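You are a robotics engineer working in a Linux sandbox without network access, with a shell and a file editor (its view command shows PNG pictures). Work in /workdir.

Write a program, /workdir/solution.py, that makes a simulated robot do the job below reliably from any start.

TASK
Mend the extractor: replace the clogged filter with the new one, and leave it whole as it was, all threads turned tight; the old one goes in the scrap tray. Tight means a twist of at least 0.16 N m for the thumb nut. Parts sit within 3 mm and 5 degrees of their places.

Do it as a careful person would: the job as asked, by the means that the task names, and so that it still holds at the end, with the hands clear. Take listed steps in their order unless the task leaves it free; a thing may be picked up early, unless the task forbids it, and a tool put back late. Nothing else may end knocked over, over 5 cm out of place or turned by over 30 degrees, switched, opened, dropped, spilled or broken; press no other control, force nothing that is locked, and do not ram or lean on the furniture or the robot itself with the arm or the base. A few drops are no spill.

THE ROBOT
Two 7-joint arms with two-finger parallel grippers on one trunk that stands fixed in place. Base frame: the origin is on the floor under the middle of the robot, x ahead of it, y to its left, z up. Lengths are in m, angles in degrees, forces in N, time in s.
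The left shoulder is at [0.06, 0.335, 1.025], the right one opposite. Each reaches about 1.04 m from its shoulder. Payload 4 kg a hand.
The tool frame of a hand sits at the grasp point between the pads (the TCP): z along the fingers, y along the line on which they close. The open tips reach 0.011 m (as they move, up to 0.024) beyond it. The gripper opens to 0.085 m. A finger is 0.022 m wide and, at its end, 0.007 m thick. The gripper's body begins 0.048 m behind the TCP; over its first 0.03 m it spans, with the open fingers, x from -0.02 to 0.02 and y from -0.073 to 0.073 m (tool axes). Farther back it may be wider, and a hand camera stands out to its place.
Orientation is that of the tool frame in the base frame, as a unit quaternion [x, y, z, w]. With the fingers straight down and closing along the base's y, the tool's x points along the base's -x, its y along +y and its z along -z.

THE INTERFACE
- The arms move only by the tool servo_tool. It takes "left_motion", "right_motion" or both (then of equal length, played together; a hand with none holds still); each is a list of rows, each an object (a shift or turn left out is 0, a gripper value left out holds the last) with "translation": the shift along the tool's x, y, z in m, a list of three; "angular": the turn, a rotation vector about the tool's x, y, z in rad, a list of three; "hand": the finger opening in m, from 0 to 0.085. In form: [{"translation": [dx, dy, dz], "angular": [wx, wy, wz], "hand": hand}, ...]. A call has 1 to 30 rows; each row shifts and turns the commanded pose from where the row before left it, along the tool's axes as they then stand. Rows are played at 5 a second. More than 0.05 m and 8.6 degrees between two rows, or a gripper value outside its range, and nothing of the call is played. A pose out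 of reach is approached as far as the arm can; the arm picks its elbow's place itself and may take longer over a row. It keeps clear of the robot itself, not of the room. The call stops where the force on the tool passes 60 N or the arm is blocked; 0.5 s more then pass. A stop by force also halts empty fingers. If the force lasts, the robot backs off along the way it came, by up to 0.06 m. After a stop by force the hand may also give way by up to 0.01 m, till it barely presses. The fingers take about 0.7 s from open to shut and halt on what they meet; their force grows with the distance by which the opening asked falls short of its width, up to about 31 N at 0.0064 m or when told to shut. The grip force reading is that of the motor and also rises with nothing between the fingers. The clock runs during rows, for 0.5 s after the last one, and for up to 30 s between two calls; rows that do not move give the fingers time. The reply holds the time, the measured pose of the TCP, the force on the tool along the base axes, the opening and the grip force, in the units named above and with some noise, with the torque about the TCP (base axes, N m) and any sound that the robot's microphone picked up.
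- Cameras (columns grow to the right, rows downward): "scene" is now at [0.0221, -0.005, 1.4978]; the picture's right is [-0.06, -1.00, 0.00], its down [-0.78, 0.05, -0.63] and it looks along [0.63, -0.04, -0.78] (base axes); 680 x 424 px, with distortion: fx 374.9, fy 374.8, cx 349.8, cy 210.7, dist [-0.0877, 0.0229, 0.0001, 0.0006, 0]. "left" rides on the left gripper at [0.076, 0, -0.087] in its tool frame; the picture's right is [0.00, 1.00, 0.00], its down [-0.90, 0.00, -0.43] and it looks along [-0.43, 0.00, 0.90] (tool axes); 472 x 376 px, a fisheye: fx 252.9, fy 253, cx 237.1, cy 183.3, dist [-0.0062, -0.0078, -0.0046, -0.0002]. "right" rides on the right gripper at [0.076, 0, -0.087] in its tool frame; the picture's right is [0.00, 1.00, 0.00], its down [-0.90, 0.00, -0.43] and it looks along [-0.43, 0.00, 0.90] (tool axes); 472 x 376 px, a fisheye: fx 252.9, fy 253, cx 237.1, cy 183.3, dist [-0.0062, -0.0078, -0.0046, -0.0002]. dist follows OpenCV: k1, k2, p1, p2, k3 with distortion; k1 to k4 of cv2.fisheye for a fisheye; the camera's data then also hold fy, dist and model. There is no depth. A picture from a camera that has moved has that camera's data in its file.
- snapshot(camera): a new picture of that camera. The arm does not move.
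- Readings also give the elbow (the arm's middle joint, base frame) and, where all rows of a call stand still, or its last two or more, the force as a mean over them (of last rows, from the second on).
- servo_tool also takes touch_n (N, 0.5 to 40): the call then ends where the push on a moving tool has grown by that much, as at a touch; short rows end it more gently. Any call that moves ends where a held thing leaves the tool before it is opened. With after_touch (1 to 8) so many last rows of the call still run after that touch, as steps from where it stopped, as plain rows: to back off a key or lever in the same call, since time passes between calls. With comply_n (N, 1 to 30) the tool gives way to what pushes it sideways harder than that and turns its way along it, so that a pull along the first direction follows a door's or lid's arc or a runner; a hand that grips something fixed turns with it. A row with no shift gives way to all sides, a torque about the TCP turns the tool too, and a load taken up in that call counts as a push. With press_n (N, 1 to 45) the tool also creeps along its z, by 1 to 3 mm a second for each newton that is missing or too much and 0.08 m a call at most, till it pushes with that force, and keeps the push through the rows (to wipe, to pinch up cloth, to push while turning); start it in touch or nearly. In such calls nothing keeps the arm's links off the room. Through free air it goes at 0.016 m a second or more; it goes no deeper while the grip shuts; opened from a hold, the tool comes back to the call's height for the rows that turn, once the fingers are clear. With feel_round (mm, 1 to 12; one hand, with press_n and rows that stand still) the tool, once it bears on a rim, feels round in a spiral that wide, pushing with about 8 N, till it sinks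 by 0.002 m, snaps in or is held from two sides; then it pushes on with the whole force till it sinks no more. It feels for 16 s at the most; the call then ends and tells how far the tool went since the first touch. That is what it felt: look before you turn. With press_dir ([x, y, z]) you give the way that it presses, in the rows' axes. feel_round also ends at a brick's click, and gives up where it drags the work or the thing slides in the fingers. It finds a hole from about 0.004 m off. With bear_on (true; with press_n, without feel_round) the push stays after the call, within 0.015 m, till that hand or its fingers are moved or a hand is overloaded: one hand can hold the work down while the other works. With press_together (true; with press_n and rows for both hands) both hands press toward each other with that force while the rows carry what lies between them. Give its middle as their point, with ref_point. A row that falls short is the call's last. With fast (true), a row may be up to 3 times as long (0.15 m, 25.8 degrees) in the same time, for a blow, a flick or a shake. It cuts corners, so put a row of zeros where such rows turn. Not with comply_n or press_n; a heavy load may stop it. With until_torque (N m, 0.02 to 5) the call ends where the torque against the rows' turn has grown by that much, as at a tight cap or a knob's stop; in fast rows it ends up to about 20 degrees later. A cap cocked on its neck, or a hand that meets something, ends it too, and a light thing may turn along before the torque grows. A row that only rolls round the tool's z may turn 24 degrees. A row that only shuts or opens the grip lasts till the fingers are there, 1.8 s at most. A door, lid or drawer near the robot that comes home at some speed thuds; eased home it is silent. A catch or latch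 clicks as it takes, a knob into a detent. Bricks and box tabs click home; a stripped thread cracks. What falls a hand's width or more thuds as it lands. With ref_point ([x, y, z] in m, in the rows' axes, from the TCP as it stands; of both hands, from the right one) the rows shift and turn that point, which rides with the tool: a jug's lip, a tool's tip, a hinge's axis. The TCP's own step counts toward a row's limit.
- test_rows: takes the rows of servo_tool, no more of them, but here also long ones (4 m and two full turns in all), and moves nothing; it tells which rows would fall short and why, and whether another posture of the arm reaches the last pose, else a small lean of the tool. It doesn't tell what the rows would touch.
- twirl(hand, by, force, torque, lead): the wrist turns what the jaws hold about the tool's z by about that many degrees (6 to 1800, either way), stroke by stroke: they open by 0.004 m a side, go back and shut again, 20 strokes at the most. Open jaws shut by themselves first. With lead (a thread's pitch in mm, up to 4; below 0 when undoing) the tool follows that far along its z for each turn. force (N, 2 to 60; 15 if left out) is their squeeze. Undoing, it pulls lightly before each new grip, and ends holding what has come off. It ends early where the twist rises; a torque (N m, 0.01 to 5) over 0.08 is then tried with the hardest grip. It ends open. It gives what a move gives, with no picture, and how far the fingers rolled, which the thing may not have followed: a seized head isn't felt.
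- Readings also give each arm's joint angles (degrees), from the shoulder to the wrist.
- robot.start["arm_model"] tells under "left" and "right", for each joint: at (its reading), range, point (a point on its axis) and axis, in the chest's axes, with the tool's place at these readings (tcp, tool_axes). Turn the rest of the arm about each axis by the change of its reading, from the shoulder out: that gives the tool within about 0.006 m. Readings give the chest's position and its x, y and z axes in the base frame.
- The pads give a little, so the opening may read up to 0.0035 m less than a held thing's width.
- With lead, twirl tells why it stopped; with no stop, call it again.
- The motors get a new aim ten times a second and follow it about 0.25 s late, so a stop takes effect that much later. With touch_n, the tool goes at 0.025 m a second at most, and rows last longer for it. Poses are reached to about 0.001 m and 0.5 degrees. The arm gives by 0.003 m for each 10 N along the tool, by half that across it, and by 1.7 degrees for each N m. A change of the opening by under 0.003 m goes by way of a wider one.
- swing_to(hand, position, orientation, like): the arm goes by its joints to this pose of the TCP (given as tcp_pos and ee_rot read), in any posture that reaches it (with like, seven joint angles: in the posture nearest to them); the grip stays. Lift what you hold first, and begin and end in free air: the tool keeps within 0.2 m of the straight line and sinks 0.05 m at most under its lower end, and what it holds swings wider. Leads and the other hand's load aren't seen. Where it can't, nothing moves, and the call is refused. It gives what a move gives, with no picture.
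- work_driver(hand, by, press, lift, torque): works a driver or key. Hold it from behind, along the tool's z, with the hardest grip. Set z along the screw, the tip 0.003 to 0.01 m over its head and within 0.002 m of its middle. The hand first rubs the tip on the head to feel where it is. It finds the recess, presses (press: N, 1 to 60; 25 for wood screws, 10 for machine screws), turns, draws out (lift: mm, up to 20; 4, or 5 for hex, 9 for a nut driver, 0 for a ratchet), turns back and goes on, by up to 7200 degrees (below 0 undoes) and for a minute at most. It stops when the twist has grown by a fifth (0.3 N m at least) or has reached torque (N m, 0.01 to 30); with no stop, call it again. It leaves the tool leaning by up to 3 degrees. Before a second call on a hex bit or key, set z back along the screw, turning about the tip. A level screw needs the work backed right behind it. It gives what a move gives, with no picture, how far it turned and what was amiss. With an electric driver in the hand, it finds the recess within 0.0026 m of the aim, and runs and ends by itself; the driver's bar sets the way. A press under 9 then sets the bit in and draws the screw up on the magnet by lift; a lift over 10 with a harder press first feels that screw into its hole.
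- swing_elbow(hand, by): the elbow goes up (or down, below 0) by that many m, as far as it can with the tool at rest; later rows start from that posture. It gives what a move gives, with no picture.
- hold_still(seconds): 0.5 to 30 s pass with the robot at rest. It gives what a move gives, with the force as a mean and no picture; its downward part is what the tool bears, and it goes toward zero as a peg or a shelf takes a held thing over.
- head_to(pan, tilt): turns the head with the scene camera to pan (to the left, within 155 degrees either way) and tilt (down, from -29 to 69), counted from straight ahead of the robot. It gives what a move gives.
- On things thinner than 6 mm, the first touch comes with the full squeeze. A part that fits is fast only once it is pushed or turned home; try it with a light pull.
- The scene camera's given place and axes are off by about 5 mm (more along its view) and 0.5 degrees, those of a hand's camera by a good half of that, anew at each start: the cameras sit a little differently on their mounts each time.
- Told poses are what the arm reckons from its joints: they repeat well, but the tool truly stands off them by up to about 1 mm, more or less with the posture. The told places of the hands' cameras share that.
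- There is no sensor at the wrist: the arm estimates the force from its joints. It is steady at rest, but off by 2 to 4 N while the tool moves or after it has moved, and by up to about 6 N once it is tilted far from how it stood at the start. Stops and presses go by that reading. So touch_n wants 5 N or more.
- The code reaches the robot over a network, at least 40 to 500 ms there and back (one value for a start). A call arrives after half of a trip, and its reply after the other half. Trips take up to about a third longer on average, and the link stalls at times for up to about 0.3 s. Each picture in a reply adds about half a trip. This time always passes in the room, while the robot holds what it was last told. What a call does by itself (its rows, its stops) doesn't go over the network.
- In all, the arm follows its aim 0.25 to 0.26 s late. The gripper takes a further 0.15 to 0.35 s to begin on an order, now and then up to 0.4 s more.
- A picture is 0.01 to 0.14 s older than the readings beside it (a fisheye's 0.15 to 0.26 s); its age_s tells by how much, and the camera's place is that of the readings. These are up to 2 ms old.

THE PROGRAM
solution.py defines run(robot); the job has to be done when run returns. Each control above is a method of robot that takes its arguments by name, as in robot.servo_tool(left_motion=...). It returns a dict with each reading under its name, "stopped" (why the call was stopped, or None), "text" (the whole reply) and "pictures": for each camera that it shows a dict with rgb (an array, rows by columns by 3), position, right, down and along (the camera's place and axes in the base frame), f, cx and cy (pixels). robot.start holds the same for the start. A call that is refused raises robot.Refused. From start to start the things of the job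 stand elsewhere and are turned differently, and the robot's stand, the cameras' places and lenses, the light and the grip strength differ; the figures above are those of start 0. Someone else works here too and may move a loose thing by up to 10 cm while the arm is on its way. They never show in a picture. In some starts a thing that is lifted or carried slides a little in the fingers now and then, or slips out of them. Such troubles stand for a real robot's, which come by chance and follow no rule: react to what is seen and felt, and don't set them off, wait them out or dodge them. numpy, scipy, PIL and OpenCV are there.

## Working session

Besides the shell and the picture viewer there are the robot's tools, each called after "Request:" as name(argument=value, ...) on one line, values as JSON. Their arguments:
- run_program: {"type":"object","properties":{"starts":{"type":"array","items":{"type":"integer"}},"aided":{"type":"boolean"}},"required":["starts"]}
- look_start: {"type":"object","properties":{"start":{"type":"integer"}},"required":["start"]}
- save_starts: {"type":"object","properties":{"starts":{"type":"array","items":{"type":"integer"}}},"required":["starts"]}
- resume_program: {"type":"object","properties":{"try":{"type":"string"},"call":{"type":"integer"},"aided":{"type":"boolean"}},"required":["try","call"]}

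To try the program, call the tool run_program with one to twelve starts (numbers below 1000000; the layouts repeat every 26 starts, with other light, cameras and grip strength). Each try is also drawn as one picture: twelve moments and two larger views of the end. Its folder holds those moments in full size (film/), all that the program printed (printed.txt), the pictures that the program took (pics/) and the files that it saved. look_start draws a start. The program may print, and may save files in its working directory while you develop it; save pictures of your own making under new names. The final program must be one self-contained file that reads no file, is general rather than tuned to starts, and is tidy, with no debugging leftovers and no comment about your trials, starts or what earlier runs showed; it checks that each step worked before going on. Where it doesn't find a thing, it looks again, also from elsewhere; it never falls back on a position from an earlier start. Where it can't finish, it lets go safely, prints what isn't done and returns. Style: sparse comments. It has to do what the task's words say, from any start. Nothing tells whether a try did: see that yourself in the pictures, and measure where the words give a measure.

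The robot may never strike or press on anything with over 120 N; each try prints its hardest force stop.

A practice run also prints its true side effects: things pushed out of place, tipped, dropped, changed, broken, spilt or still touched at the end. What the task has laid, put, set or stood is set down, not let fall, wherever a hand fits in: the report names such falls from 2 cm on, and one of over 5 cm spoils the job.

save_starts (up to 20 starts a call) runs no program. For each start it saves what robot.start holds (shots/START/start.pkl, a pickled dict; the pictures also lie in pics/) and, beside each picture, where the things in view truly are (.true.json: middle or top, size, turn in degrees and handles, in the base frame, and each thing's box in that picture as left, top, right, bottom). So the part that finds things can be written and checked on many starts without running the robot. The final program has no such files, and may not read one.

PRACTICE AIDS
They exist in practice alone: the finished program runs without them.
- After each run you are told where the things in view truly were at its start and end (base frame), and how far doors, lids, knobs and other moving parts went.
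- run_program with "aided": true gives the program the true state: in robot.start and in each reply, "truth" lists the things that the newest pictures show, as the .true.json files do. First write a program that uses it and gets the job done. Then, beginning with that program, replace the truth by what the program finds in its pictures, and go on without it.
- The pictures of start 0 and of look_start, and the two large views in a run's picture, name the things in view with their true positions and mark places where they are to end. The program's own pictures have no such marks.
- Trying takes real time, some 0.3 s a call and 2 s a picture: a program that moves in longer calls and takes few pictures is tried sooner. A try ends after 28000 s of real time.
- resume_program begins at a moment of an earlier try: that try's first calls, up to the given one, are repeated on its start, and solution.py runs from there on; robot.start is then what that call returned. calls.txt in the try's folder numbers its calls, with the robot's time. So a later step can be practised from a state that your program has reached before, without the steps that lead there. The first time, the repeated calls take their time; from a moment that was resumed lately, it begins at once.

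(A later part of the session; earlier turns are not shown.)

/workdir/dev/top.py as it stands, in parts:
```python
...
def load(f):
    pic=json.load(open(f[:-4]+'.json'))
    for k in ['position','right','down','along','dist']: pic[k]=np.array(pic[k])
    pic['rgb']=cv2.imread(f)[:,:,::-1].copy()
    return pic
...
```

```bash
cd /workdir; ls runs/011_start0 | head -20; cut -c1-230 runs/011_start0/log.txt | sed -n 1,140p
```

```text
calls.txt
film
film.png
log.txt
pics
printed.txt
solution.py
views.pkl
   0.0 #0 survey
   3.3 #1     servo l 13  [419.9, 400.3, 999.4] q7 101.0 f [1.2, 0.5, -2.5] tz 0.02 gap 0.0851  [("left joints allow a turn about the tool's z of", [80.0, -280.0])]
   6.8 #2     servo r 13  [419.4, -400.1, 1000.2] q7 93.2 f [0.3, 1.5, -0.2] tz 0.03 gap 0.0851  [("right joints allow a turn about the tool's z of", [280.0, -140.0])]
   8.3 #4   sight new filter [567.6, -226.5, 752.5] y46.0 t0.0 ['0.99/1.00'] others ['0.81', '0.75'] 5 ERR [-2.4, 5.5, 0.5] true yaw 46.0 tilt 0
   8.3 #4   sight scrap tray [612.9, 280.3, 769.6] y4.4 t0.0 ['0.62/1.00'] others ['0.48', '0.48'] 5 ERR [5.9, 8.3, -0.4] true yaw -86.0 tilt 0
   8.3 #4 calibrate left
  16.4 #5     servo l 24  [642.0, 50.9, 877.2] q7 -105.1 f [-0.4, 3.0, -1.5] tz 0.1 gap 0.0851  [("left joints allow a turn about the tool's z of", [310.0, -80.0])]
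  24.2 #8     servo l 24  [641.9, 50.8, 877.9] q7 61.2 f [-0.1, 2.5, 0.4] tz 0.06 gap 0.0851  [("left joints allow a turn about the tool's z of", [130.0, -260.0])]
  25.3 #10 feel_level left 
  28.2 #11     servo l 5  [648.5, 118.6, 852.1] q7 66.0 f [0.3, 3.4, -0.5] tz -0.04 gap 0.0  [("left joints allow a turn about the tool's z of", [120.0, -270.0])]
  29.7 #12     servo l 3  [648.8, 118.4, 851.8] q7 66.0 f [1.0, 3.7, -2.0] tz -0.01 gap 0.0  [("left joints allow a turn about the tool's z of", [120.0, -270.0])]
  32.2 #13     servo l 13 {'touch_n': 5} [648.9, 118.5, 839.6] q7 65.9 f [0.6, 2.7, -0.2] tz -0.01 gap 0.0 stopped in row 8 (left hand): the force on the tool changed by as much as was asked; the commanded pose now lies on the row
  33.8 #14     servo l 8 {'touch_n': 5} [648.9, 118.5, 839.6] q7 65.9 f [0.7, 2.3, -0.7] tz -0.03 gap 0.0 stopped in row 3 (left hand): the force on the tool changed by as much as was asked; the commanded pose now lies on the row'
  35.3 #15     servo l 3  [648.6, 118.0, 878.1] q7 66.2 f [0.6, 1.9, -0.5] tz -0.05 gap 0.0  [("left joints allow a turn about the tool's z of", [120.0, -270.0])]
  35.3 #15   camera [76.6, -2.0, -112.7] table 0.7396000480143563 shift [6.4, -5.7, -2.6] [648.5, 45.5, 821.6] y89.9 t0.0
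  35.3 #15 calibrate right
  38.6 #16     servo l 12  [419.4, 400.3, 999.7] q7 99.6 f [0.2, 0.7, -1.2] tz 0.13 gap 0.0  [("left joints allow a turn about the tool's z of", [80.0, -280.0])]
  44.5 #17     servo r 24  [648.5, 46.2, 875.7] q7 -120.2 f [1.4, -0.9, -0.3] tz -0.11 gap 0.0851  [("right joints allow a turn about the tool's z of", [60.0, -300.0])]
  52.3 #20     servo r 24  [648.0, 46.2, 875.8] q7 55.6 f [-0.1, 1.1, -2.0] tz -0.04 gap 0.0851  [("right joints allow a turn about the tool's z of", [240.0, -120.0])]
  53.4 #22   camera [74.5, -1.7, -108.9] table 0.7396000480143563 shift [6.4, -5.7, -2.6] [647.8, 44.8, 821.6] y90.0 t0.0
  53.4 #22 unscrew left thumb nut
  53.4 #22 locate left guard
  58.7 #23     servo r 16  [418.8, -399.8, 1000.0] q7 99.4 f [-0.9, 0.9, 1.0] tz 0.01 gap 0.0851  [("right joints allow a turn about the tool's z of", [280.0, -80.0])]
  62.4 #24     servo l 14  [646.9, 57.8, 874.3] q7 66.8 f [0.2, 3.4, -2.1] tz 0.0 gap 0.0851  [("left joints allow a turn about the tool's z of", [120.0, -270.0])]
  63.5 #26   sight guard [648.6, 45.5, 821.8] y89.9 t0.0 ['0.79/0.89'] others ['0.57', '0.52'] 11 ERR [0.6, 0.5, -0.2] true yaw -90.0 tilt 0
  66.9 #27     servo l 5  [648.6, 119.1, 846.2] q7 66.2 f [0.3, 2.2, -1.8] tz 0.07 gap 0.0385  [("left joints allow a turn about the tool's z of", [130.0, -270.0])]
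  68.0 #29   sight thumb nut [648.5, 118.1, 839.7] y-0.0 t0.0 ['0.87/1.00'] others [] 1 ERR [0.5, 0.1, -0.3] true yaw -90.0 tilt 0
  70.1 #30     servo l 3  [648.5, 118.1, 843.4] q7 66.1 f [-0.6, 3.1, -1.5] tz 0.03 gap 0.0385  [("left joints allow a turn about the tool's z of", [130.0, -270.0])]
  71.7 #31     servo l 3  [648.6, 118.3, 844.1] q7 66.6 f [-0.7, 2.2, -0.8] tz -0.05 gap 0.0385  [("left joints allow a turn about the tool's z of", [130.0, -270.0])]
  73.2 #32     servo l 3  [648.8, 117.0, 844.0] q7 66.3 f [0.8, 3.7, 0.2] tz 0.05 gap 0.0385  [("left joints allow a turn about the tool's z of", [130.0, -270.0])]
  75.7 #33     servo l 8 {'touch_n': 7} [648.4, 117.5, 826.1] q7 66.1 f [0.9, 3.3, -0.4] tz 0.11 gap 0.0385  [("left joints allow a turn about the tool's z of", [130.0, -270.0])]
  77.8 #34     servo l 5  [648.7, 117.3, 826.5] q7 122.5 f [-0.1, 3.3, -1.7] tz 0.06 gap 0.0385  [("left joints allow a turn about the tool's z of", [50.0, -340.0])]
  78.9 #36   sight thumb nut [647.9, 119.6, 839.6] y-0.0 t0.0 ['0.88/1.00'] others ['0.04'] 2 ERR [-0.1, 1.6, -0.4] true yaw -90.0 tilt 0
  81.0 #37     servo l 3  [647.4, 120.0, 826.3] q7 122.9 f [2.3, 0.7, -0.5] tz 0.18 gap 0.0385  [("left joints allow a turn about the tool's z of", [50.0, -340.0])]
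  82.5 #38     servo l 3  [647.9, 119.5, 826.4] q7 122.4 f [1.0, 2.1, -0.3] tz 0.09 gap 0.0385  [("left joints allow a turn about the tool's z of", [60.0, -350.0])]
  93.1 #39     servo l 26  [649.0, 119.6, 828.4] q7 124.3 f [1.4, 3.1, -2.3] tz 0.0 gap 0.0385  [("left joints allow a turn about the tool's z of", [50.0, -350.0])]
  94.6 #40     servo l 3  [647.2, 119.4, 826.4] q7 124.1 f [1.0, 4.4, -0.6] tz 0.17 gap 0.0385  [("left joints allow a turn about the tool's z of", [50.0, -350.0])]
  96.2 #41     servo l 3  [647.8, 119.8, 827.2] q7 124.2 f [-0.6, 1.2, -1.3] tz 0.02 gap 0.0385  [("left joints allow a turn about the tool's z of", [50.0, -350.0])]
 106.6 #42     servo l 26  [647.7, 119.7, 829.1] q7 124.9 f [0.8, 1.2, -1.7] tz -0.08 gap 0.0381  [("left joints allow a turn about the tool's z of", [50.0, -340.0])]
 108.2 #43     servo l 3  [648.5, 119.5, 827.4] q7 123.8 f [0.7, 2.8, -0.3] tz 0.02 gap 0.0381  [("left joints allow a turn about the tool's z of", [50.0, -340.0])]
 109.6 #44     servo l 3  [647.8, 120.3, 828.7] q7 124.6 f [-0.2, 3.3, 0.2] tz 0.01 gap 0.0381  [("left joints allow a turn about the tool's z of", [50.0, -340.0])]
 111.1 #45     servo l 3  [647.8, 119.0, 827.6] q7 124.6 f [-0.2, 3.0, -0.2] tz 0.04 gap 0.0381  [("left joints allow a turn about the tool's z of", [50.0, -350.0])]
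 121.6 #46     servo l 26  [647.6, 119.1, 829.6] q7 124.9 f [1.8, 2.0, -0.9] tz 0.07 gap 0.0385  [("left joints allow a turn about the tool's z of", [50.0, -340.0])]
 122.7 #48   sight thumb nut [647.9, 119.6, 841.8] y-0.0 t0.0 ['0.89/1.00'] others ['0.04'] 2 ERR [-0.1, 1.6, -0.2] true yaw 30.0 tilt 0
 124.8 #49     servo l 3  [648.3, 120.1, 828.5] q7 124.4 f [0.1, 1.6, -1.6] tz 0.14 gap 0.0385  [("left joints allow a turn about the tool's z of", [50.0, -350.0])]
 126.3 #50     servo l 3  [647.1, 119.8, 829.0] q7 124.2 f [2.1, 2.4, -1.5] tz 0.16 gap 0.0385  [("left joints allow a turn about the tool's z of", [50.0, -350.0])]
 127.8 #51     servo l 3  [648.3, 119.3, 829.3] q7 124.4 f [1.4, 2.6, -1.0] tz 0.06 gap 0.0385  [("left joints allow a turn about the tool's z of", [50.0, -340.0])]
 138.4 #52     servo l 26  [648.1, 118.8, 830.2] q7 125.2 f [0.2, 2.9, -2.2] tz -0.02 gap 0.0385  [("left joints allow a turn about the tool's z of", [50.0, -340.0])]
 139.9 #53     servo l 3  [647.8, 120.1, 829.2] q7 123.9 f [0.8, 1.7, -0.5] tz 0.11 gap 0.0385  [("left joints allow a turn about the tool's z of", [50.0, -340.0])]
 141.4 #54     servo l 3  [647.8, 119.7, 829.3] q7 124.4 f [-0.6, 3.4, -1.0] tz 0.18 gap 0.0385  [("left joints allow a turn about the tool's z of", [50.0, -340.0])]
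 151.9 #55     servo l 26  [648.4, 119.2, 830.9] q7 124.5 f [0.1, 3.0, -3.9] tz -0.14 gap 0.0381  [("left joints allow a turn about the tool's z of", [50.0, -340.0])]
 153.4 #56     servo l 3  [648.2, 119.6, 830.4] q7 124.4 f [2.0, 2.7, -1.5] tz -0.04 gap 0.0381  [("left joints allow a turn about the tool's z of", [50.0, -340.0])]
 164.0 #57     servo l 26  [648.2, 119.7, 831.4] q7 124.7 f [3.0, 2.2, -1.5] tz 0.04 gap 0.0388  [("left joints allow a turn about the tool's z of", [50.0, -340.0])]
 165.1 #59   sight thumb nut [648.0, 119.6, 844.0] y0.0 t0.0 ['0.91/1.00'] others ['0.04'] 2 ERR [0.0, 1.6, -1.0] true yaw 149.0 tilt 0
 176.4 #60     servo l 26  [647.8, 120.2, 833.2] q7 121.7 f [-0.3, 2.7, -1.2] tz 0.08 gap 0.0385  [("left joints allow a turn about the tool's z of", [60.0, -340.0])]
 177.9 #61     servo l 3  [647.6, 119.5, 830.7] q7 121.7 f [0.8, 1.2, -1.5] tz 0.04 gap 0.0385  [("left joints allow a turn about the tool's z of", [60.0, -340.0])]
 179.4 #62     servo l 3  [647.8, 119.1, 831.9] q7 121.8 f [0.8, 2.6, -1.5] tz 0.06 gap 0.0385  [("left joints allow a turn about the tool's z of", [60.0, -340.0])]
 180.9 #63     servo l 3  [648.0, 119.8, 831.7] q7 122.2 f [0.4, 2.8, -1.7] tz 0.08 gap 0.0385  [("left joints allow a turn about the tool's z of", [60.0, -350.0])]
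 191.6 #64     servo l 26  [648.2, 120.2, 833.5] q7 122.6 f [0.5, 3.2, -0.8] tz 0.08 gap 0.0381  [("left joints allow a turn about the tool's z of", [50.0, -350.0])]
 193.3 #65     servo l 4  [648.3, 119.3, 833.9] q7 88.0 f [0.6, 3.9, -1.8] tz 0.17 gap 0.0381  [("left joints allow a turn about the tool's z of", [100.0, -300.0])]
 194.5 #67   sight thumb nut [648.1, 118.6, 845.6] y-0.0 t0.0 ['0.81/1.00'] others [] 1 ERR [0.1, 0.6, -0.4] true yaw -21.0 tilt 0
 196.6 #68     servo l 3  [648.3, 118.8, 832.2] q7 88.0 f [-0.8, 4.1, -3.5] tz 0.22 gap 0.0381  [("left joints allow a turn about the tool's z of", [100.0, -300.0])]
 208.6 #69     twirl l 0 {'by': -720, 'force': 30, 'lead': -1.0} [647.8, 119.2, 837.5] q7 -161.8 f [0.9, 1.3, -2.9] tz -0.03 gap 0.0255 it has come off its thread and is still held [('fingers rolled', -280.0), ('strokes', 2)]
 208.6 #69 take_up left thumb nut
 210.6 #70     servo l 5 {'touch_n': 7} [647.1, 118.9, 850.2] q7 -162.2 f [-0.7, 1.0, -3.9] tz -0.1 gap 0.0255  [("left joints allow a turn about the tool's z of", [360.0, -20.0])]
 212.1 #71     servo l 3  [647.6, 118.5, 875.9] q7 -163.1 f [0.1, 3.3, -2.9] tz -0.15 gap 0.0255  [("left joints allow a turn about the tool's z of", [360.0, -20.0])]
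 213.2 #73   hold thumb nut change [-0.2, 0.3, 0.1] [-0.0, 0.3, 0.0] 0.86 1 [647.9, 118.7, 888.6] y-20.0 t0.2 ERR [-0.1, 0.7, -0.4] true yaw -100.0 tilt 0
 213.2 #73 set_down left [532.5, 135.5, 757.6] y90.0 t0.0 
 216.4 #74     servo l 24  [617.3, 122.7, 874.8] q7 -175.3 f [0.9, 4.0, -2.0] tz 0.06 gap 0.0255  [('left hand out of reach, approached as far as the arm can', 'row 5 (row 5: joint 7 at its end (1 is at the shoulder); short by 0.0
 217.5 #76   hold thumb nut change [-0.1, 0.1, 0.1] [-0.0, 0.1, 0.0] 0.75 1 [617.5, 123.0, 888.0] y14.9 t0.3 ERR [-0.5, -0.0, -1.0] true yaw -65.0 tilt 0
 220.5 #77     servo l 8  [546.0, 129.7, 811.1] q7 -148.9 f [1.1, 1.9, -3.6] tz 0.02 gap 0.0252 stopped in row 8 (left hand): the force on the tool passed its limit at 78 N (the readings are from after the stop); the commanded pos
 221.9 #78 !! set_down Setback('the left arm was stopped: stopped in row 8 (left hand): the force on the tool passed its limit at 78 N (the readings are from after the stop); the commanded pose is now the measured one')
 221.9 #78 recover
 223.1 #79     servo l 1  [546.3, 129.5, 812.3] q7 -148.9 f [-0.6, 3.2, -3.3] tz -0.01 gap 0.0252  [("left joints allow a turn about the tool's z of", [360.0, -20.0]), ('stops so far', '1, the hardest at 78 N')]
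 223.1 #79 set_down left [532.5, 135.5, 757.6] y90.0 t0.0 
 225.0 #80     servo l 5  [546.5, 129.5, 875.9] q7 -151.3 f [1.1, 0.8, -3.6] tz -0.09 gap 0.0252  [("left joints allow a turn about the tool's z of", [360.0, -20.0]), ('stops so far', '1, the hardest at 78 N')]
 227.0 #81     servo l 22  [543.8, 130.9, 875.3] q7 -175.2 f [1.8, 2.7, -1.7] tz -0.03 gap 0.0252  [('left hand out of reach, approached as far as the arm can', 'row 4 (row 4: joint 6, 7 at its end (1 is at the shoulder); short by
 228.2 #83   hold thumb nut change [1.7, 0.2, -1.7] [0.0, -21.1, 0.0] 0.51 21 [541.5, 130.8, 889.9] y27.9 t23.2 ERR [-3.5, -1.2, -2.1] true yaw -49.0 tilt 24
 229.9 #84     servo l 14  [541.9, 130.7, 875.0] q7 -175.2 f [0.6, 1.4, -0.6] tz -0.03 gap 0.0252  [('left hand out of reach, approached as far as the arm can', 'row 1 (row 1: joint 6, 7 at its end (1 is at the shoulder); short by
 236.8 #85     servo l 30 {'touch_n': 6} [542.2, 130.6, 800.4] q7 -174.9 f [1.1, 2.1, -0.9] tz 0.17 gap 0.0252  [("left joints allow a turn about the tool's z of", [360.0, 0.0]), ('stops so far', '1, the hardest at 78 N')]
 242.8 #86     servo l 26 {'touch_n': 6} [541.8, 131.8, 743.3] q7 -174.2 f [1.8, 3.4, -1.1] tz 0.11 gap 0.0252 stopped in row 26 (left hand): the force on the tool changed by as much as was asked; the commanded pose now lies on th
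 244.3 #87 release left
 245.8 #88     servo l 1  [541.9, 131.6, 743.3] q7 -174.2 f [1.6, 3.2, -2.3] tz 0.1 gap 0.0392  [("left joints allow a turn about the tool's z of", [350.0, 0.0]), ('stops so far', '1, the hardest at 78 N')]
 248.4 #89     servo l 8  [541.3, 131.3, 875.3] q7 -175.5 f [-1.1, 2.5, -1.4] tz -0.05 gap 0.0392  [("left joints allow a turn about the tool's z of", [360.0, 0.0]), ('stops so far', '1, the hardest at 78 N')]
 248.4 #89 locate left thumb nut
 250.0 #90     servo l 11  [541.2, 132.3, 875.1] q7 -175.1 f [0.4, 0.8, -0.9] tz -0.07 gap 0.0851  [('left hand out of reach, approached as far as the arm can', 'row 1 (row 1: joint 6, 7 at its end (1 is at the shoulder); short by
 251.1 #92   sight thumb nut [547.8, 134.7, 757.4] y-0.0 t0.0 ['0.85/1.00'] others ['0.04', '0.04'] 4 ERR [-1.2, -0.3, -0.6] true yaw -47.0 tilt 0
 251.1 #92 unscrew right thumb nut
 251.1 #92 locate right guard
 253.0 #93     servo l 11  [524.0, 170.1, 892.0] q7 -175.4 f [0.3, 1.8, -1.7] tz -0.01 gap 0.0851  [('left hand out of reach, approached as far as the arm can', 'row 2 (row 2: joint 6, 7 at its end (1 is at the shoulder); short by
 257.3 #94     servo r 16  [649.5, 30.9, 874.9] q7 59.4 f [1.2, 1.2, -1.3] tz -0.04 gap 0.0851  [("right joints allow a turn about the tool's z of", [250.0, -130.0]), ('stops so far', '1, the hardest at 78 N')]
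 258.4 #96   sight guard [646.3, 34.4, 822.2] y81.2 t0.0 ['0.82/0.89'] others ['0.60', '0.60'] 11 ERR [-0.7, -0.6, 0.2] true yaw -99.0 tilt 0
 261.2 #97     servo l 9  [509.4, 200.5, 905.1] q7 -175.1 f [0.5, 1.6, -3.4] tz -0.1 gap 0.0851  [('left hand out of reach, approached as far as the arm can', 'row 2 (row 2: joint 6, 7 at its end (1 is at the shoulder); short by 0
 263.1 #98     servo r 5  [635.5, -37.5, 845.8] q7 58.8 f [1.2, 0.0, 0.0] tz -0.08 gap 0.0381  [("right joints allow a turn about the tool's z of", [260.0, -130.0]), ('stops so far', '1, the hardest at 78 N')]
 264.2 #100   sight thumb nut [635.3, -37.6, 840.0] y-0.0 t0.0 ['0.89/1.00'] others [] 1 ERR [0.3, 0.4, -0.0] true yaw -99.0 tilt 0
 266.3 #101     servo r 3  [634.8, -37.6, 844.3] q7 58.5 f [0.1, -0.5, 0.1] tz 0.06 gap 0.0381  [("right joints allow a turn about the tool's z of", [260.0, -130.0]), ('stops so far', '1, the hardest at 78 N')]
 267.8 #102     servo r 3  [635.3, -37.5, 843.6] q7 58.8 f [0.6, -1.5, 0.4] tz 0.09 gap 0.0381  [("right joints allow a turn about the tool's z of", [260.0, -130.0]), ('stops so far', '1, the hardest at 78 N')]
 270.3 #103     servo r 8 {'touch_n': 7} [635.7, -37.3, 827.1] q7 58.6 f [0.8, 0.5, -0.6] tz -0.05 gap 0.0381  [("right joints allow a turn about the tool's z of", [260.0, -130.0]), ('stops so far', '1, the hardest at 78 N')]
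 274.7 #104     servo r 10  [635.2, -37.4, 827.0] q7 -115.0 f [0.0, -0.5, 0.8] tz -0.06 gap 0.0381  [("right joints allow a turn about the tool's z of", [10.0, -320.0]), ('stops so far', '1, the hardest at 78 N')]
 275.8 #106   sight thumb nut [635.1, -37.8, 840.3] y-0.0 t0.0 ['0.93/1.00'] others [] 1 ERR [0.1, 0.2, 0.3] true yaw -99.0 tilt 0
 277.9 #107     servo r 3  [635.0, -37.6, 827.3] q7 -115.4 f [1.0, 0.1, -0.3] tz 0.0 gap 0.0381  [("right joints allow a turn about the tool's z of", [10.0, -320.0]), ('stops so far', '1, the hardest at 78 N')]
 279.4 #108     servo r 3  [634.7, -38.1, 827.7] q7 -115.3 f [0.8, 0.2, 0.3] tz 0.05 gap 0.0381  [("right joints allow a turn about the tool's z of", [0.0, -320.0]), ('stops so far', '1, the hardest at 78 N')]
 280.9 #109     servo r 3  [635.4, -37.4, 826.8] q7 -115.0 f [1.8, 0.7, -0.9] tz -0.06 gap 0.0381  [("right joints allow a turn about the tool's z of", [10.0, -320.0]), ('stops so far', '1, the hardest at 78 N')]
 291.6 #110     servo r 26  [635.4, -37.1, 827.8] q7 -116.8 f [0.6, 1.0, -0.8] tz 0.06 gap 0.0385  [("right joints allow a turn about the tool's z of", [30.0, -320.0]), ('stops so far', '1, the hardest at 78 N')]
 293.1 #111     servo r 3  [635.5, -38.3, 828.2] q7 -116.5 f [1.0, -0.4, -0.9] tz -0.02 gap 0.0385  [("right joints allow a turn about the tool's z of", [30.0, -320.0]), ('stops so far', '1, the hardest at 78 N')]
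 294.6 #112     servo r 3  [635.0, -37.6, 828.1] q7 -116.6 f [-0.4, -0.5, -0.6] tz -0.07 gap 0.0385  [("right joints allow a turn about the tool's z of", [30.0, -320.0]), ('stops so far', '1, the hardest at 78 N')]
 306.1 #113     servo r 26  [634.5, -38.2, 829.7] q7 -116.4 f [1.7, 0.8, 0.5] tz -0.08 gap 0.0385  [("right joints allow a turn about the tool's z of", [30.0, -320.0]), ('stops so far', '1, the hardest at 78 N')]
 307.6 #114     servo r 3  [635.6, -37.5, 828.9] q7 -116.4 f [0.2, -0.5, -0.1] tz -0.07 gap 0.0385  [("right joints allow a turn about the tool's z of", [30.0, -320.0]), ('stops so far', '1, the hardest at 78 N')]
 309.1 #115     servo r 3  [634.8, -37.4, 828.4] q7 -117.0 f [0.8, -0.1, 0.2] tz 0.02 gap 0.0385  [("right joints allow a turn about the tool's z of", [30.0, -320.0]), ('stops so far', '1, the hardest at 78 N')]
 310.6 #116     servo r 3  [635.3, -37.9, 829.0] q7 -116.8 f [0.8, 1.0, 0.9] tz 0.1 gap 0.0385  [("right joints allow a turn about the tool's z of", [30.0, -320.0]), ('stops so far', '1, the hardest at 78 N')]
 321.3 #117     servo r 26  [635.5, -38.7, 830.1] q7 -114.7 f [1.2, -0.8, -0.1] tz -0.03 gap 0.0381  [("right joints allow a turn about the tool's z of", [0.0, -320.0]), ('stops so far', '1, the hardest at 78 N')]
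 322.4 #119   sight thumb nut [634.7, -38.1, 842.6] y-0.0 t0.0 ['0.91/1.00'] others [] 1 ERR [-0.3, -0.1, 0.6] true yaw 18.0 tilt 0
 324.4 #120     servo r 3  [634.6, -37.8, 830.0] q7 -114.8 f [0.9, -0.1, -0.6] tz 0.01 gap 0.0381  [("right joints allow a turn about the tool's z of", [0.0, -320.0]), ('stops so far', '1, the hardest at 78 N')]
 335.4 #121     servo r 26  [634.9, -37.3, 830.6] q7 -114.9 f [1.6, 1.3, 0.1] tz -0.05 gap 0.0385  [("right joints allow a turn about the tool's z of", [0.0, -320.0]), ('stops so far', '1, the hardest at 78 N')]
 336.9 #122     servo r 3  [634.9, -38.6, 830.8] q7 -114.6 f [0.2, 0.3, -0.6] tz 0.0 gap 0.0385  [("right joints allow a turn about the tool's z of", [0.0, -320.0]), ('stops so far', '1, the hardest at 78 N')]
 338.4 #123     servo r 3  [634.2, -37.9, 829.4] q7 -114.6 f [0.4, 0.1, -0.2] tz 0.04 gap 0.0385  [("right joints allow a turn about the tool's z of", [0.0, -320.0]), ('stops so far', '1, the hardest at 78 N')]
 339.9 #124     servo r 3  [635.0, -38.2, 831.2] q7 -114.5 f [0.7, -0.4, 0.0] tz 0.01 gap 0.0385  [("right joints allow a turn about the tool's z of", [0.0, -320.0]), ('stops so far', '1, the hardest at 78 N')]
 350.7 #125     servo r 26  [635.1, -38.3, 832.8] q7 -114.6 f [1.1, 0.5, -0.9] tz -0.07 gap 0.0385  [("right joints allow a turn about the tool's z of", [0.0, -320.0]), ('stops so far', '1, the hardest at 78 N')]
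 352.2 #126     servo r 3  [634.7, -38.0, 830.8] q7 -114.7 f [2.0, 0.4, -1.2] tz 0.05 gap 0.0385  [("right joints allow a turn about the tool's z of", [0.0, -320.0]), ('stops so far', '1, the hardest at 78 N')]
 353.7 #127     servo r 3  [634.3, -38.5, 831.4] q7 -114.7 f [0.6, 0.5, 0.0] tz 0.05 gap 0.0385  [("right joints allow a turn about the tool's z of", [0.0, -320.0]), ('stops so far', '1, the hardest at 78 N')]
 355.2 #128     servo r 3  [634.3, -38.0, 830.9] q7 -114.7 f [0.9, 0.6, 0.2] tz -0.08 gap 0.0385  [("right joints allow a turn about the tool's z of", [0.0, -320.0]), ('stops so far', '1, the hardest at 78 N')]
 366.1 #129     servo r 26  [634.9, -37.2, 831.6] q7 -115.1 f [1.7, 1.3, -1.6] tz 0.06 gap 0.0381  [("right joints allow a turn about the tool's z of", [0.0, -320.0]), ('stops so far', '1, the hardest at 78 N')]
 367.2 #131   sight thumb nut [634.7, -37.9, 845.2] y-0.0 t0.0 ['0.90/1.00'] others [] 1 ERR [-0.3, 0.1, 0.2] true yaw 136.0 tilt 0
 369.3 #132     servo r 3  [634.5, -38.3, 832.7] q7 -115.0 f [0.8, 1.2, 0.1] tz -0.02 gap 0.0381  [("right joints allow a turn about the tool's z of", [0.0, -320.0]), ('stops so far', '1, the hardest at 78 N')]
 370.8 #133     servo r 3  [634.7, -38.5, 832.2] q7 -114.5 f [2.0, -0.5, 1.9] tz 0.01 gap 0.0381  [("right joints allow a turn about the tool's z of", [0.0, -320.0]), ('stops so far', '1, the hardest at 78 N')]
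 372.3 #134     servo r 3  [634.7, -37.2, 832.2] q7 -114.7 f [1.5, 0.0, 0.8] tz 0.07 gap 0.0381  [("right joints allow a turn about the tool's z of", [0.0, -320.0]), ('stops so far', '1, the hardest at 78 N')]
 383.4 #135     servo r 26  [635.2, -37.3, 833.3] q7 -114.9 f [1.0, 0.9, 0.0] tz 0.07 gap 0.0374  [("right joints allow a turn about the tool's z of", [0.0, -320.0]), ('stops so far', '1, the hardest at 78 N')]
 384.9 #136     servo r 3  [633.7, -38.1, 832.9] q7 -114.6 f [0.4, -0.1, 0.8] tz 0.05 gap 0.0374  [("right joints allow a turn about the tool's z of", [0.0, -320.0]), ('stops so far', '1, the hardest at 78 N')]
 386.4 #137     servo r 3  [635.2, -37.5, 832.6] q7 -114.8 f [0.3, 0.9, 1.7] tz 0.09 gap 0.0374  [("right joints allow a turn about the tool's z of", [0.0, -320.0]), ('stops so far', '1, the hardest at 78 N')]
 388.0 #138     servo r 3  [634.9, -37.9, 833.1] q7 -115.1 f [0.8, -0.1, -0.1] tz -0.04 gap 0.0374  [("right joints allow a turn about the tool's z of", [0.0, -320.0]), ('stops so far', '1, the hardest at 78 N')]
 398.9 #139     servo r 26  [635.2, -38.3, 834.2] q7 -114.9 f [1.6, -0.7, -0.8] tz -0.03 gap 0.0385  [("right joints allow a turn about the tool's z of", [0.0, -320.0]), ('stops so far', '1, the hardest at 78 N')]
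 400.7 #140     servo r 4  [635.4, -38.8, 834.6] q7 -80.5 f [0.8, -0.8, 0.4] tz -0.03 gap 0.0385  [("right joints allow a turn about the tool's z of", [110.0, -280.0]), ('stops so far', '1, the hardest at 78 N')]
 401.8 #142   sight thumb nut [635.5, -38.1, 846.4] y0.0 t0.0 ['0.88/1.00'] others [] 1 ERR [0.5, -0.1, 0.4] true yaw -24.0 tilt 0
 403.9 #143     servo r 3  [635.0, -38.5, 833.2] q7 -80.5 f [0.3, -0.5, 0.6] tz 0.05 gap 0.0385  [("right joints allow a turn about the tool's z of", [110.0, -280.0]), ('stops so far', '1, the hardest at 78 N')]
 405.4 #144     servo r 3  [635.8, -37.3, 833.2] q7 -80.6 f [-0.7, 0.3, 1.2] tz -0.08 gap 0.0385  [("right joints allow a turn about the tool's z of", [110.0, -280.0]), ('stops so far', '1, the hardest at 78 N')]
 406.9 #145     servo r 3  [635.1, -38.7, 833.0] q7 -80.9 f [-0.2, 0.8, -0.6] tz 0.01 gap 0.0385  [("right joints allow a turn about the tool's z of", [110.0, -280.0]), ('stops so far', '1, the hardest at 78 N')]
 418.5 #146     twirl r 0 {'by': -720, 'force': 30, 'lead': -1.0} [634.1, -38.1, 839.6] q7 156.4 f [0.2, 0.7, -0.7] tz -0.12 gap 0.0255 it has come off its thread and is still held [('stops so far', '1, the hardest at 78 N'), ('fi
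 418.5 #146 take_up right thumb nut
 420.4 #147     servo r 5 {'touch_n': 7} [633.8, -38.5, 851.9] q7 156.7 f [0.3, -1.0, -0.3] tz 0.0 gap 0.0255  [("right joints allow a turn about the tool's z of", [360.0, -20.0]), ('stops so far', '1, the hardest at 78 N')]
 421.9 #148     servo r 3  [633.7, -38.6, 875.2] q7 157.5 f [0.6, -0.2, 0.3] tz 0.0 gap 0.0255  [("right joints allow a turn about the tool's z of", [360.0, -20.0]), ('stops so far', '1, the hardest at 78 N')]
```

View /workdir/runs/011_start0/film.png

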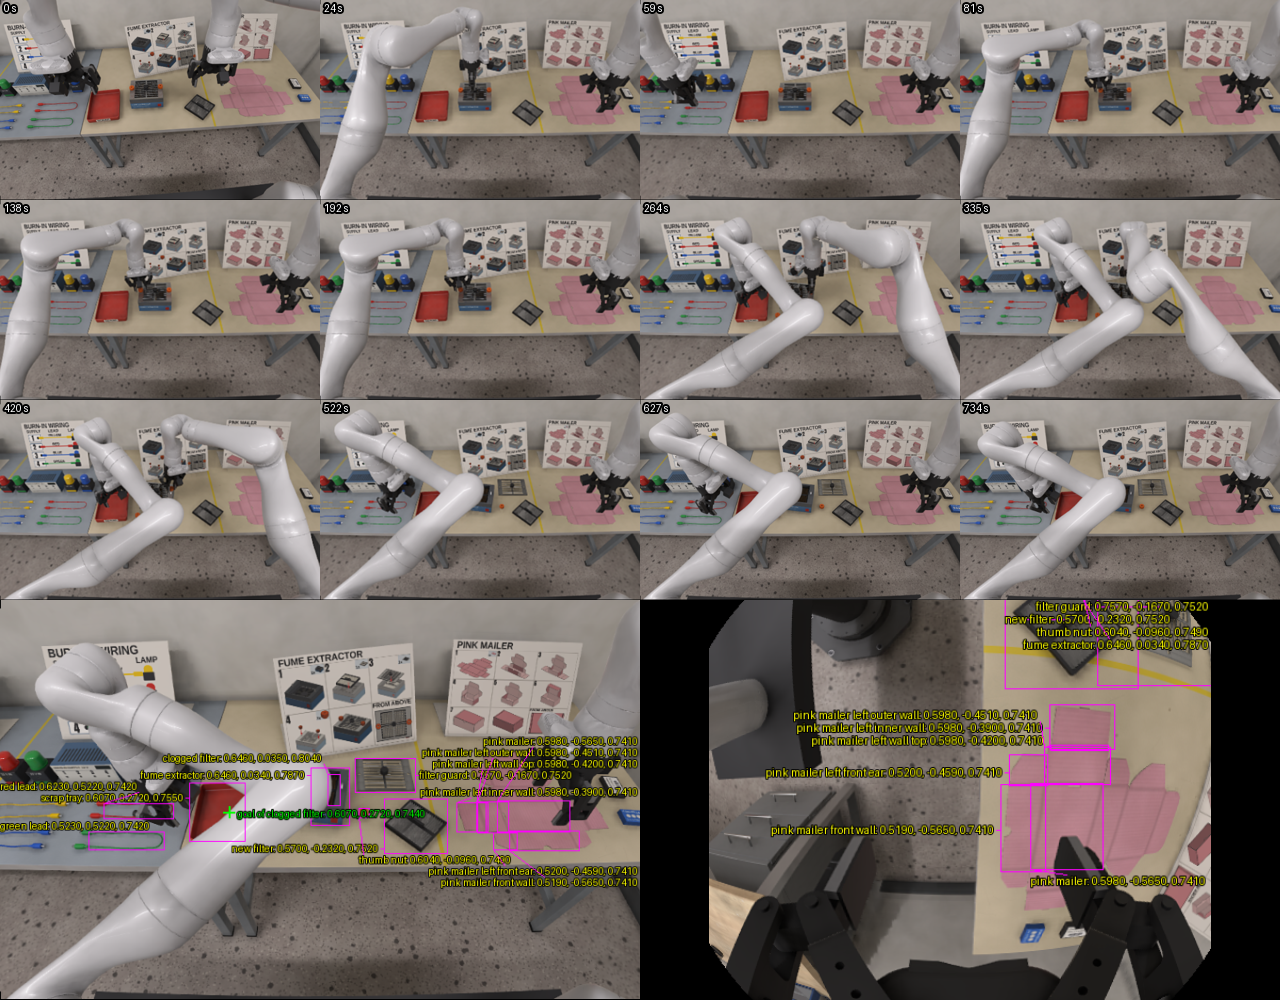

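```bash
cd /workdir; python - <<'E'
import pickle,numpy as np
s=pickle.load(open('shots/0/start.pkl','rb'))
print([k for k in s])
for side in ('left','right'):
    m=s['arm_model'][side]
    print(side, {k:v for k,v in m.items() if k!='joints'} if isinstance(m,dict) else '')
    for j in m['joints']: print(j)
E
sed -n '5,9p;17,21p;66,78p;140,150p' runs/011_start0/calls.txt | cut -c1-260; cut -c1-200 runs/011_start0/log.txt | sed -n '141,185p' | sed 's/\[("[a-z]* joints allow a turn about the tool.s z of", //'
```

```text
['stopped', 'text', 'clock', 'left_tcp_pos', 'left_ee_rot', 'left_contact_force', 'left_torque', 'left_finger_gap', 'left_grip_force', 'left_joint angles', 'left_elbow', 'right_tcp_pos', 'right_ee_rot', 'right_contact_force', 'right_torque', 'right_finger_gap', 'right_grip_force', 'right_joint angles', 'right_elbow', 'chest position', 'chest axes', 'head pan, tilt', 'pictures', 'arm_model']
left {'at': [-0.67, 6.62, -19.33, 90.51, 2.16, 83.29, 161.4], 'range': [[-175.0, 175.0], [-126.0, 126.0], [-175.0, 175.0], [2.0, 145.0], [-175.0, 175.0], [-117.0, 117.0], [-175.0, 175.0]], 'point': [[0.06, 0.33, -0.1284], [0.0599, 0.3354, 0.0], [0.0841, 0.342, 0.209], [0.1064, 0.3363, 0.4182], [0.3003, 0.2636, 0.3939], [0.3998, 0.2295, 0.3815], [0.3996, 0.2293, 0.214]], 'axis': [[0.0, 0.0, -1.0], [-0.0117, 0.9999, 0.0], [0.1154, 0.0014, 0.9933], [0.3177, 0.9474, -0.0382], [0.9401, -0.3199, -0.1176], [0.3221, 0.9467, -0.0007], [-0.0009, -0.0004, -1.0]], 'slides': [False, False, False, False, False, False, False], 'tcp': [0.3995, 0.2292, 0.072], 'tool_axes': [[-1.0, 0.0032, 0.0009], [0.0032, 1.0, -0.0004], [-0.0009, -0.0004, -1.0]]}
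5 16.4 s servo_tool
6 17.5 s servo_tool
7 17.8 s snapshot
8 24.2 s servo_tool
9 25.3 s servo_tool
17 44.5 s servo_tool
18 45.6 s servo_tool
19 46.0 s snapshot
20 52.3 s servo_tool
21 53.4 s servo_tool
66 194.5 s servo_tool
67 194.9 s snapshot
68 196.6 s servo_tool
69 208.6 s twirl
70 210.6 s servo_tool
71 212.1 s servo_tool
72 213.2 s servo_tool
73 213.6 s snapshot
74 216.4 s servo_tool
75 217.5 s servo_tool
76 217.9 s snapshot
77 220.5 s servo_tool
78 221.9 s hold_still
140 400.7 s servo_tool
141 401.8 s servo_tool
142 402.2 s snapshot
143 403.9 s servo_tool
144 405.4 s servo_tool
145 406.9 s servo_tool
146 418.5 s twirl
147 420.4 s servo_tool
148 421.9 s servo_tool
149 423.0 s servo_tool
150 423.4 s snapshot
 423.0 #150   hold thumb nut change [-0.5, 0.2, 0.1] [-0.0, 0.1, -0.0] 0.81 1 [634.1, -38.4, 887.6] y19.7 t0.3 ERR [-0.9, -0.4, -0.4] true yaw -124.0 tilt 0
 423.0 #150 set_down right [604.5, -96.5, 757.6] y90.0 t0.0 
 424.9 #151     servo l 8  [495.2, 231.7, 918.0] q7 -175.3 f [1.2, 1.0, -3.4] tz -0.09 gap 0.0851  [('left hand out of reach, approached as far as the arm can', 'row 2 (row 2: joint 6, 7 at its end (1
 431.9 #152     servo r 30  [610.3, -85.1, 875.7] q7 -54.0 f [1.7, 0.9, 0.1] tz -0.07 gap 0.0255  [140.0, -260.0]), ('stops so far', '1, the hardes
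 435.4 #153     servo r 13  [605.0, -96.5, 778.6] q7 -99.4 f [0.9, 0.5, 0.4] tz 0.0 gap 0.0255  [90.0, -320.0]), ('stops so far', '1, the hardest a
 436.5 #155   hold thumb nut change [-0.3, -0.1, 0.1] [0.0, -0.0, -0.0] 0.81 1 [604.9, -95.8, 791.7] y90.4 t0.2 ERR [-0.1, 0.2, -0.3] true yaw -53.0 tilt 0
 438.4 #156     servo r 2  [604.7, -97.0, 765.2] q7 -99.5 f [0.4, 0.4, -0.4] tz 0.04 gap 0.0255  [90.0, -320.0]), ('stops so far', '1, the hardest 
 441.5 #157     servo r 11 {'touch_n': 6} [604.5, -97.1, 745.2] q7 -99.1 f [0.7, -0.3, 1.0] tz 0.05 gap 0.0255 stopped in row 11 (right hand): the force on the tool changed by as much as was asked; th
 443.0 #158 release right
 444.5 #159     servo r 1  [604.6, -97.1, 745.2] q7 -99.1 f [0.8, -0.5, 0.3] tz 0.03 gap 0.0388  [90.0, -320.0]), ('stops so far', '1, the hardest 
 447.0 #160     servo r 8  [604.2, -97.7, 875.6] q7 -101.8 f [-0.6, -0.2, -0.5] tz -0.04 gap 0.0388  [90.0, -320.0]), ('stops so far', '1, the hard
 447.0 #160 locate right thumb nut
 448.2 #161     servo l 7  [485.8, 251.6, 927.0] q7 -175.2 f [1.4, 1.5, -1.6] tz -0.07 gap 0.0851  [('left hand out of reach, approached as far as the arm can', 'row 1 (row 1: joint 6, 7 at its end (1
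 454.1 #162     servo r 25  [604.6, -129.6, 875.9] q7 65.4 f [1.2, 0.8, -0.1] tz 0.03 gap 0.0851  [280.0, -140.0]), ('stops so far', '1, the hardes
 455.2 #164   sight thumb nut [604.0, -96.4, 757.5] y0.0 t0.0 ['0.91/1.00'] others [] 2 ERR [0.0, -0.4, -0.5] true yaw -54.0 tilt 0
 455.2 #164 locate right guard
 456.9 #165     servo l 7  [477.0, 270.2, 933.7] q7 -175.3 f [0.0, 2.5, -3.0] tz 0.1 gap 0.0851  [('left hand out of reach, approached as far as the arm can', 'row 1 (row 1: joint 6, 7 at its end (1 i
 459.2 #166     servo r 6  [646.1, 21.1, 875.5] q7 56.3 f [0.4, -0.9, 0.7] tz -0.04 gap 0.0851  [250.0, -130.0]), ('stops so far', '1, the hardest 
 460.3 #168   sight guard [646.3, 34.3, 822.3] y81.1 t0.0 ['0.86/0.90'] others ['0.62', '0.56'] 11 ERR [0.3, 0.3, 0.3] true yaw -99.0 tilt 0
 460.3 #168 pick right guard
 463.0 #169     servo l 6  [472.0, 279.4, 938.3] q7 -175.4 f [1.7, 2.0, -3.4] tz -0.12 gap 0.0851  [('left hand out of reach, approached as far as the arm can', 'row 1 (row 1: joint 6, 7 at its end (1
 464.9 #170     servo r 5  [645.8, 34.5, 851.3] q7 46.3 f [-0.7, -0.3, -1.7] tz -0.11 gap 0.0451  [240.0, -140.0]), ('stops so far', '1, the hardes
 466.0 #172   sight guard [646.2, 34.3, 821.9] y81.2 t0.0 ['0.82/0.72'] others ['0.55', '0.55'] 11 ERR [0.2, 0.3, -0.1] true yaw -99.0 tilt 0
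 468.6 #173     servo l 6  [467.8, 288.1, 942.0] q7 -175.7 f [0.4, 1.0, -3.1] tz -0.03 gap 0.0851  [('left hand out of reach, approached as far as the arm can', 'row 1 (row 1: joint 6, 7 at its end (1
 469.9 #174     servo r 2  [645.9, 34.3, 851.5] q7 46.1 f [0.1, 0.2, -1.8] tz -0.04 gap 0.0451  [240.0, -140.0]), ('stops so far', '1, the hardest 
 471.4 #175     servo r 3  [647.2, 34.3, 851.3] q7 45.5 f [0.2, 0.5, -0.5] tz -0.05 gap 0.0451  [240.0, -140.0]), ('stops so far', '1, the hardest 
 472.9 #176     servo r 3  [645.9, 34.2, 852.2] q7 46.1 f [2.1, 0.5, -0.6] tz 0.11 gap 0.0451  [240.0, -140.0]), ('stops so far', '1, the hardest a
 476.2 #177     servo r 12 {'touch_n': 7} [645.7, 34.4, 824.2] q7 46.0 f [1.1, 0.4, -1.4] tz 0.01 gap 0.0451  [240.0, -140.0]), ('stops so far', '1
 478.6 #178     servo r 1  [645.9, 34.7, 824.7] q7 45.9 f [0.2, 0.7, 0.5] tz 0.02 gap 0.0234  [240.0, -140.0]), ('stops so far', '1, the hardest at
 478.6 #178 take_up right guard
 481.3 #179     servo r 9 {'touch_n': 12} [645.8, 34.5, 855.2] q7 46.1 f [0.7, 0.9, -1.5] tz 0.01 gap 0.0234  [240.0, -140.0]), ('stops so far', '1
 482.8 #180     servo r 3  [646.0, 34.3, 875.0] q7 46.2 f [0.7, -0.2, -1.6] tz 0.01 gap 0.0234  [240.0, -140.0]), ('stops so far', '1, the hardest 
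 483.9 #182   hold guard change [-0.0, -0.3, -0.0] [0.0, 0.1, 0.1] 0.81 1 [646.0, 34.1, 872.0] y81.1 t0.1 ERR [-0.0, 0.1, 0.0] true yaw -99.0 tilt 0
 483.9 #182 set_down right [756.5, -168.5, 743.6] y90.0 t0.0 
 485.6 #183     servo l 5  [462.2, 298.8, 946.5] q7 -175.6 f [1.0, 1.8, -1.8] tz -0.12 gap 0.0851  [('left hand out of reach, approached as far as the arm can', 'row 1 (row 1: joint 6, 7 at its end (1
 489.7 #184     servo r 16  [756.2, -168.3, 780.8] q7 76.4 f [1.6, 1.1, -2.1] tz 0.08 gap 0.0234  [260.0, -100.0]), ('stops so far', '1, the hardes
 490.8 #186   hold guard change [0.0, 0.0, -0.0] [0.0, 0.0, -0.0] 0.86 1 [756.2, -168.4, 778.1] y89.9 t0.2 ERR [0.2, -0.4, 0.1] true yaw -90.0 tilt 0
 492.7 #187     servo r 2  [756.5, -167.9, 766.4] q7 76.4 f [-0.2, -1.0, 0.3] tz -0.07 gap 0.0234  [260.0, -100.0]), ('stops so far', '1, the harde
 496.0 #188     servo r 11 {'touch_n': 6} [756.9, -167.5, 747.0] q7 76.6 f [0.0, 0.8, 0.0] tz -0.07 gap 0.0234 stopped in row 11 (right hand): the force on the tool changed by as much as was asked; th
 497.5 #189 release right
 499.0 #190     servo r 1  [756.9, -167.4, 746.9] q7 76.5 f [0.8, 0.3, 0.6] tz 0.01 gap 0.0367  [260.0, -100.0]), ('stops so far', '1, the hardest 
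 501.5 #191     servo r 8  [756.4, -166.9, 875.0] q7 77.1 f [0.9, -0.8, -0.2] tz 0.06 gap 0.0367  [250.0, -100.0]), ('stops so far', '1, the hardes
 501.5 #191 locate right guard
 502.6 #192     servo l 5  [458.3, 308.4, 950.4] q7 -175.4 f [2.9, 2.5, -2.8] tz -0.03 gap 0.0851  [('left hand out of reach, approached as far as the arm can', 'row 1 (row 1: joint 6, 7 at its end (1
 504.6 #193     servo r 3  [756.9, -204.9, 876.4] q7 79.9 f [0.7, 0.9, -0.4] tz 0.02 gap 0.0851  [260.0, -100.0]), ('stops so far', '1, the hardestTraceback (most recent call last):
  File "<stdin>", line 7, in <module>
KeyError: 'joints'
```

```bash
cd /workdir; python - <<'E'
import pickle,numpy as np
s=pickle.load(open('shots/0/start.pkl','rb'))
print(s['arm_model']['right'])
print(s['text'][:3000])
for i in range(26):
    s=pickle.load(open(f'shots/{i}/start.pkl','rb'))
    print(i,s['left_joint angles'],s['right_joint angles'],s['chest position'])
E
```

```text
{'at': [-19.93, 19.73, -58.95, 86.3, 16.87, 83.46, 140.55], 'range': [[-175.0, 175.0], [-126.0, 126.0], [-175.0, 175.0], [2.0, 145.0], [-175.0, 175.0], [-117.0, 117.0], [-175.0, 175.0]], 'point': [[0.06, -0.33, -0.1284], [0.0582, -0.3351, 0.0], [0.1228, -0.3653, 0.198], [0.1859, -0.3846, 0.3979], [0.3421, -0.2482, 0.3762], [0.4232, -0.1812, 0.3642], [0.4231, -0.1809, 0.1967]], 'axis': [[0.0, 0.0, 1.0], [0.3408, 0.9401, 0.0], [-0.3175, 0.1151, -0.9413], [-0.5823, 0.7597, 0.2893], [-0.7673, -0.6312, 0.1131], [-0.6352, 0.7723, 0.001], [-0.0001, -0.0014, 1.0]], 'slides': [False, False, False, False, False, False, False], 'tcp': [0.4232, -0.1807, 0.0547], 'tool_axes': [[-1.0, 0.0003, -0.0001], [0.0003, 1.0, 0.0014], [0.0001, 0.0014, -1.0]]}
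clock: 0.0
left_tcp_pos: [0.3996, 0.2292, 1.0969]
left_ee_rot: [0.002, 1.0, 0.0, -0.001]
left_contact_force: [0.0, 0.0, 0.0]
left_torque: [0.0, 0.0, 0.0]
left_finger_gap: 0.0851
left_grip_force: 0.0
left_joint angles: [-0.7, 6.6, -19.3, 90.5, 2.2, 83.3, 161.4]
left_elbow: [0.1059, 0.3359, 1.4431]
right_tcp_pos: [0.423, -0.1807, 1.0793]
right_ee_rot: [0.0, 1.0, 0.001, 0.0]
right_contact_force: [0.0, 0.0, 0.0]
right_torque: [0.0, 0.0, 0.0]
right_finger_gap: 0.0851
right_grip_force: 0.1
right_joint angles: [-19.9, 19.7, -59.0, 86.3, 16.9, 83.5, 140.6]
right_elbow: [0.1858, -0.385, 1.4229]
chest position: [-0.0002, 0.0, 1.0247]
chest axes: [[1.0, 0.0, 0.0], [0.0, 1.0, 0.0], [0.0, 0.0, 1.0]]
head pan, tilt: [-3.6, 51.0]
0 [-0.7, 6.6, -19.3, 90.5, 2.2, 83.3, 161.4] [-19.9, 19.7, -59.0, 86.3, 16.9, 83.5, 140.6] [-0.0002, 0.0, 1.0247]
1 [-6.7, 28.6, -38.5, 81.7, 17.8, 76.0, 147.2] [-24.8, 33.5, -65.1, 83.8, 30.4, 81.9, 139.1] [-0.0001, 0.0, 1.0249]
2 [6.5, 19.4, -30.7, 79.8, 9.7, 83.3, 143.0] [-15.1, 28.5, -50.6, 77.8, 21.8, 83.5, 145.6] [0.0, -0.0, 1.0248]
3 [-2.6, 19.9, -21.6, 82.4, 7.3, 79.1, 160.8] [-34.2, 32.7, -71.6, 88.2, 31.3, 81.6, 140.7] [-0.0001, 0.0001, 1.0248]
4 [3.5, 26.6, -25.4, 75.5, 11.2, 80.3, 151.6] [-45.9, 38.6, -87.8, 92.6, 38.6, 86.5, 135.9] [0.0001, 0.0, 1.0249]
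5 [-1.4, 13.7, -30.1, 88.8, 6.9, 79.3, 150.8] [-19.7, 30.2, -55.5, 83.1, 25.0, 79.6, 143.4] [0.0, -0.0001, 1.0247]
6 [-3.2, 26.6, -32.4, 80.1, 14.3, 77.3, 150.5] [-30.3, 30.1, -68.3, 80.9, 27.9, 87.3, 143.5] [0.0001, -0.0, 1.0248]
7 [4.7, 12.4, -22.7, 82.8, 4.8, 85.8, 152.7] [-21.6, 30.4, -60.1, 79.0, 26.1, 85.2, 142.8] [0.0001, -0.0001, 1.0246]
8 [-4.7, 17.6, -41.0, 81.9, 11.5, 84.7, 144.0] [-42.4, 29.4, -78.8, 82.4, 28.9, 91.2, 145.8] [0.0, 0.0, 1.0248]
9 [-4.6, 31.0, -40.1, 79.0, 19.9, 77.1, 144.1] [-26.9, 31.1, -64.1, 84.2, 28.1, 82.0, 142.2] [-0.0001, 0.0002, 1.0248]
10 [11.6, 20.6, -26.3, 79.5, 9.1, 82.0, 142.3] [-33.7, 30.6, -73.0, 80.6, 29.2, 89.6, 143.1] [-0.0, -0.0, 1.0247]
11 [-5.0, 14.8, -35.9, 87.2, 8.7, 80.8, 148.6] [2.9, 16.9, -32.4, 76.9, 9.0, 88.6, 145.7] [0.0002, 0.0003, 1.0248]
12 [13.8, 24.3, -27.6, 81.0, 11.2, 77.4, 138.2] [-46.9, 33.1, -85.5, 87.1, 33.0, 90.0, 142.2] [0.0002, -0.0001, 1.0247]
13 [-9.6, 20.9, -49.4, 86.3, 16.0, 80.2, 139.3] [-1.5, 19.9, -39.2, 85.4, 12.6, 79.1, 141.5] [0.0001, -0.0, 1.0248]
14 [6.8, 22.6, -33.2, 84.3, 12.5, 76.9, 139.1] [-39.7, 32.6, -77.8, 87.0, 31.8, 86.0, 141.5] [0.0, -0.0001, 1.0248]
15 [3.3, 20.7, -37.3, 76.1, 12.3, 87.2, 140.4] [-31.7, 33.9, -69.4, 89.5, 32.1, 79.0, 139.3] [-0.0, 0.0, 1.0248]
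16 [-39.8, 30.2, -71.1, 92.6, 29.1, 78.3, 144.9] [6.4, 34.6, -33.9, 71.1, 18.8, 79.7, 141.1] [-0.0001, -0.0001, 1.0248]
17 [8.8, 19.4, -27.0, 83.6, 8.8, 79.1, 143.9] [-36.0, 33.2, -75.8, 85.5, 32.1, 86.0, 140.3] [0.0001, -0.0002, 1.025]
18 [12.2, 20.7, -26.6, 76.3, 9.2, 85.0, 142.0] [-33.4, 21.0, -72.9, 89.9, 20.2, 84.0, 139.3] [0.0001, -0.0, 1.0249]
19 [-12.1, 31.2, -48.6, 81.4, 23.5, 78.0, 142.3] [-14.1, 14.9, -47.4, 81.7, 11.1, 88.3, 147.2] [0.0001, -0.0001, 1.0249]
20 [-1.5, 15.8, -33.3, 87.5, 8.7, 79.4, 147.6] [-23.9, 33.5, -64.5, 83.0, 30.2, 82.3, 139.1] [0.0, 0.0, 1.0247]
21 [3.4, 12.4, -23.5, 86.9, 5.0, 81.7, 152.8] [-27.0, 29.3, -63.4, 81.7, 26.1, 84.7, 144.3] [0.0001, -0.0001, 1.0247]
22 [-1.0, 14.7, -31.8, 85.6, 7.7, 81.9, 148.9] [-17.1, 28.1, -52.0, 78.4, 21.9, 83.8, 146.1] [-0.0, 0.0, 1.0249]
23 [-28.3, 16.7, -44.1, 87.8, 11.8, 80.1, 163.3] [1.0, 32.9, -38.8, 72.3, 20.1, 81.5, 141.8] [-0.0, -0.0001, 1.0248]
24 [-0.3, 19.2, -38.0, 82.3, 11.8, 82.5, 142.3] [-9.8, 30.6, -45.7, 79.9, 21.8, 78.6, 143.7] [-0.0001, -0.0002, 1.0247]
25 [1.7, 30.7, -32.4, 77.3, 16.3, 76.7, 145.7] [-47.1, 31.8, -81.4, 91.0, 31.6, 84.6, 143.9] [-0.0001, -0.0001, 1.0247]
```

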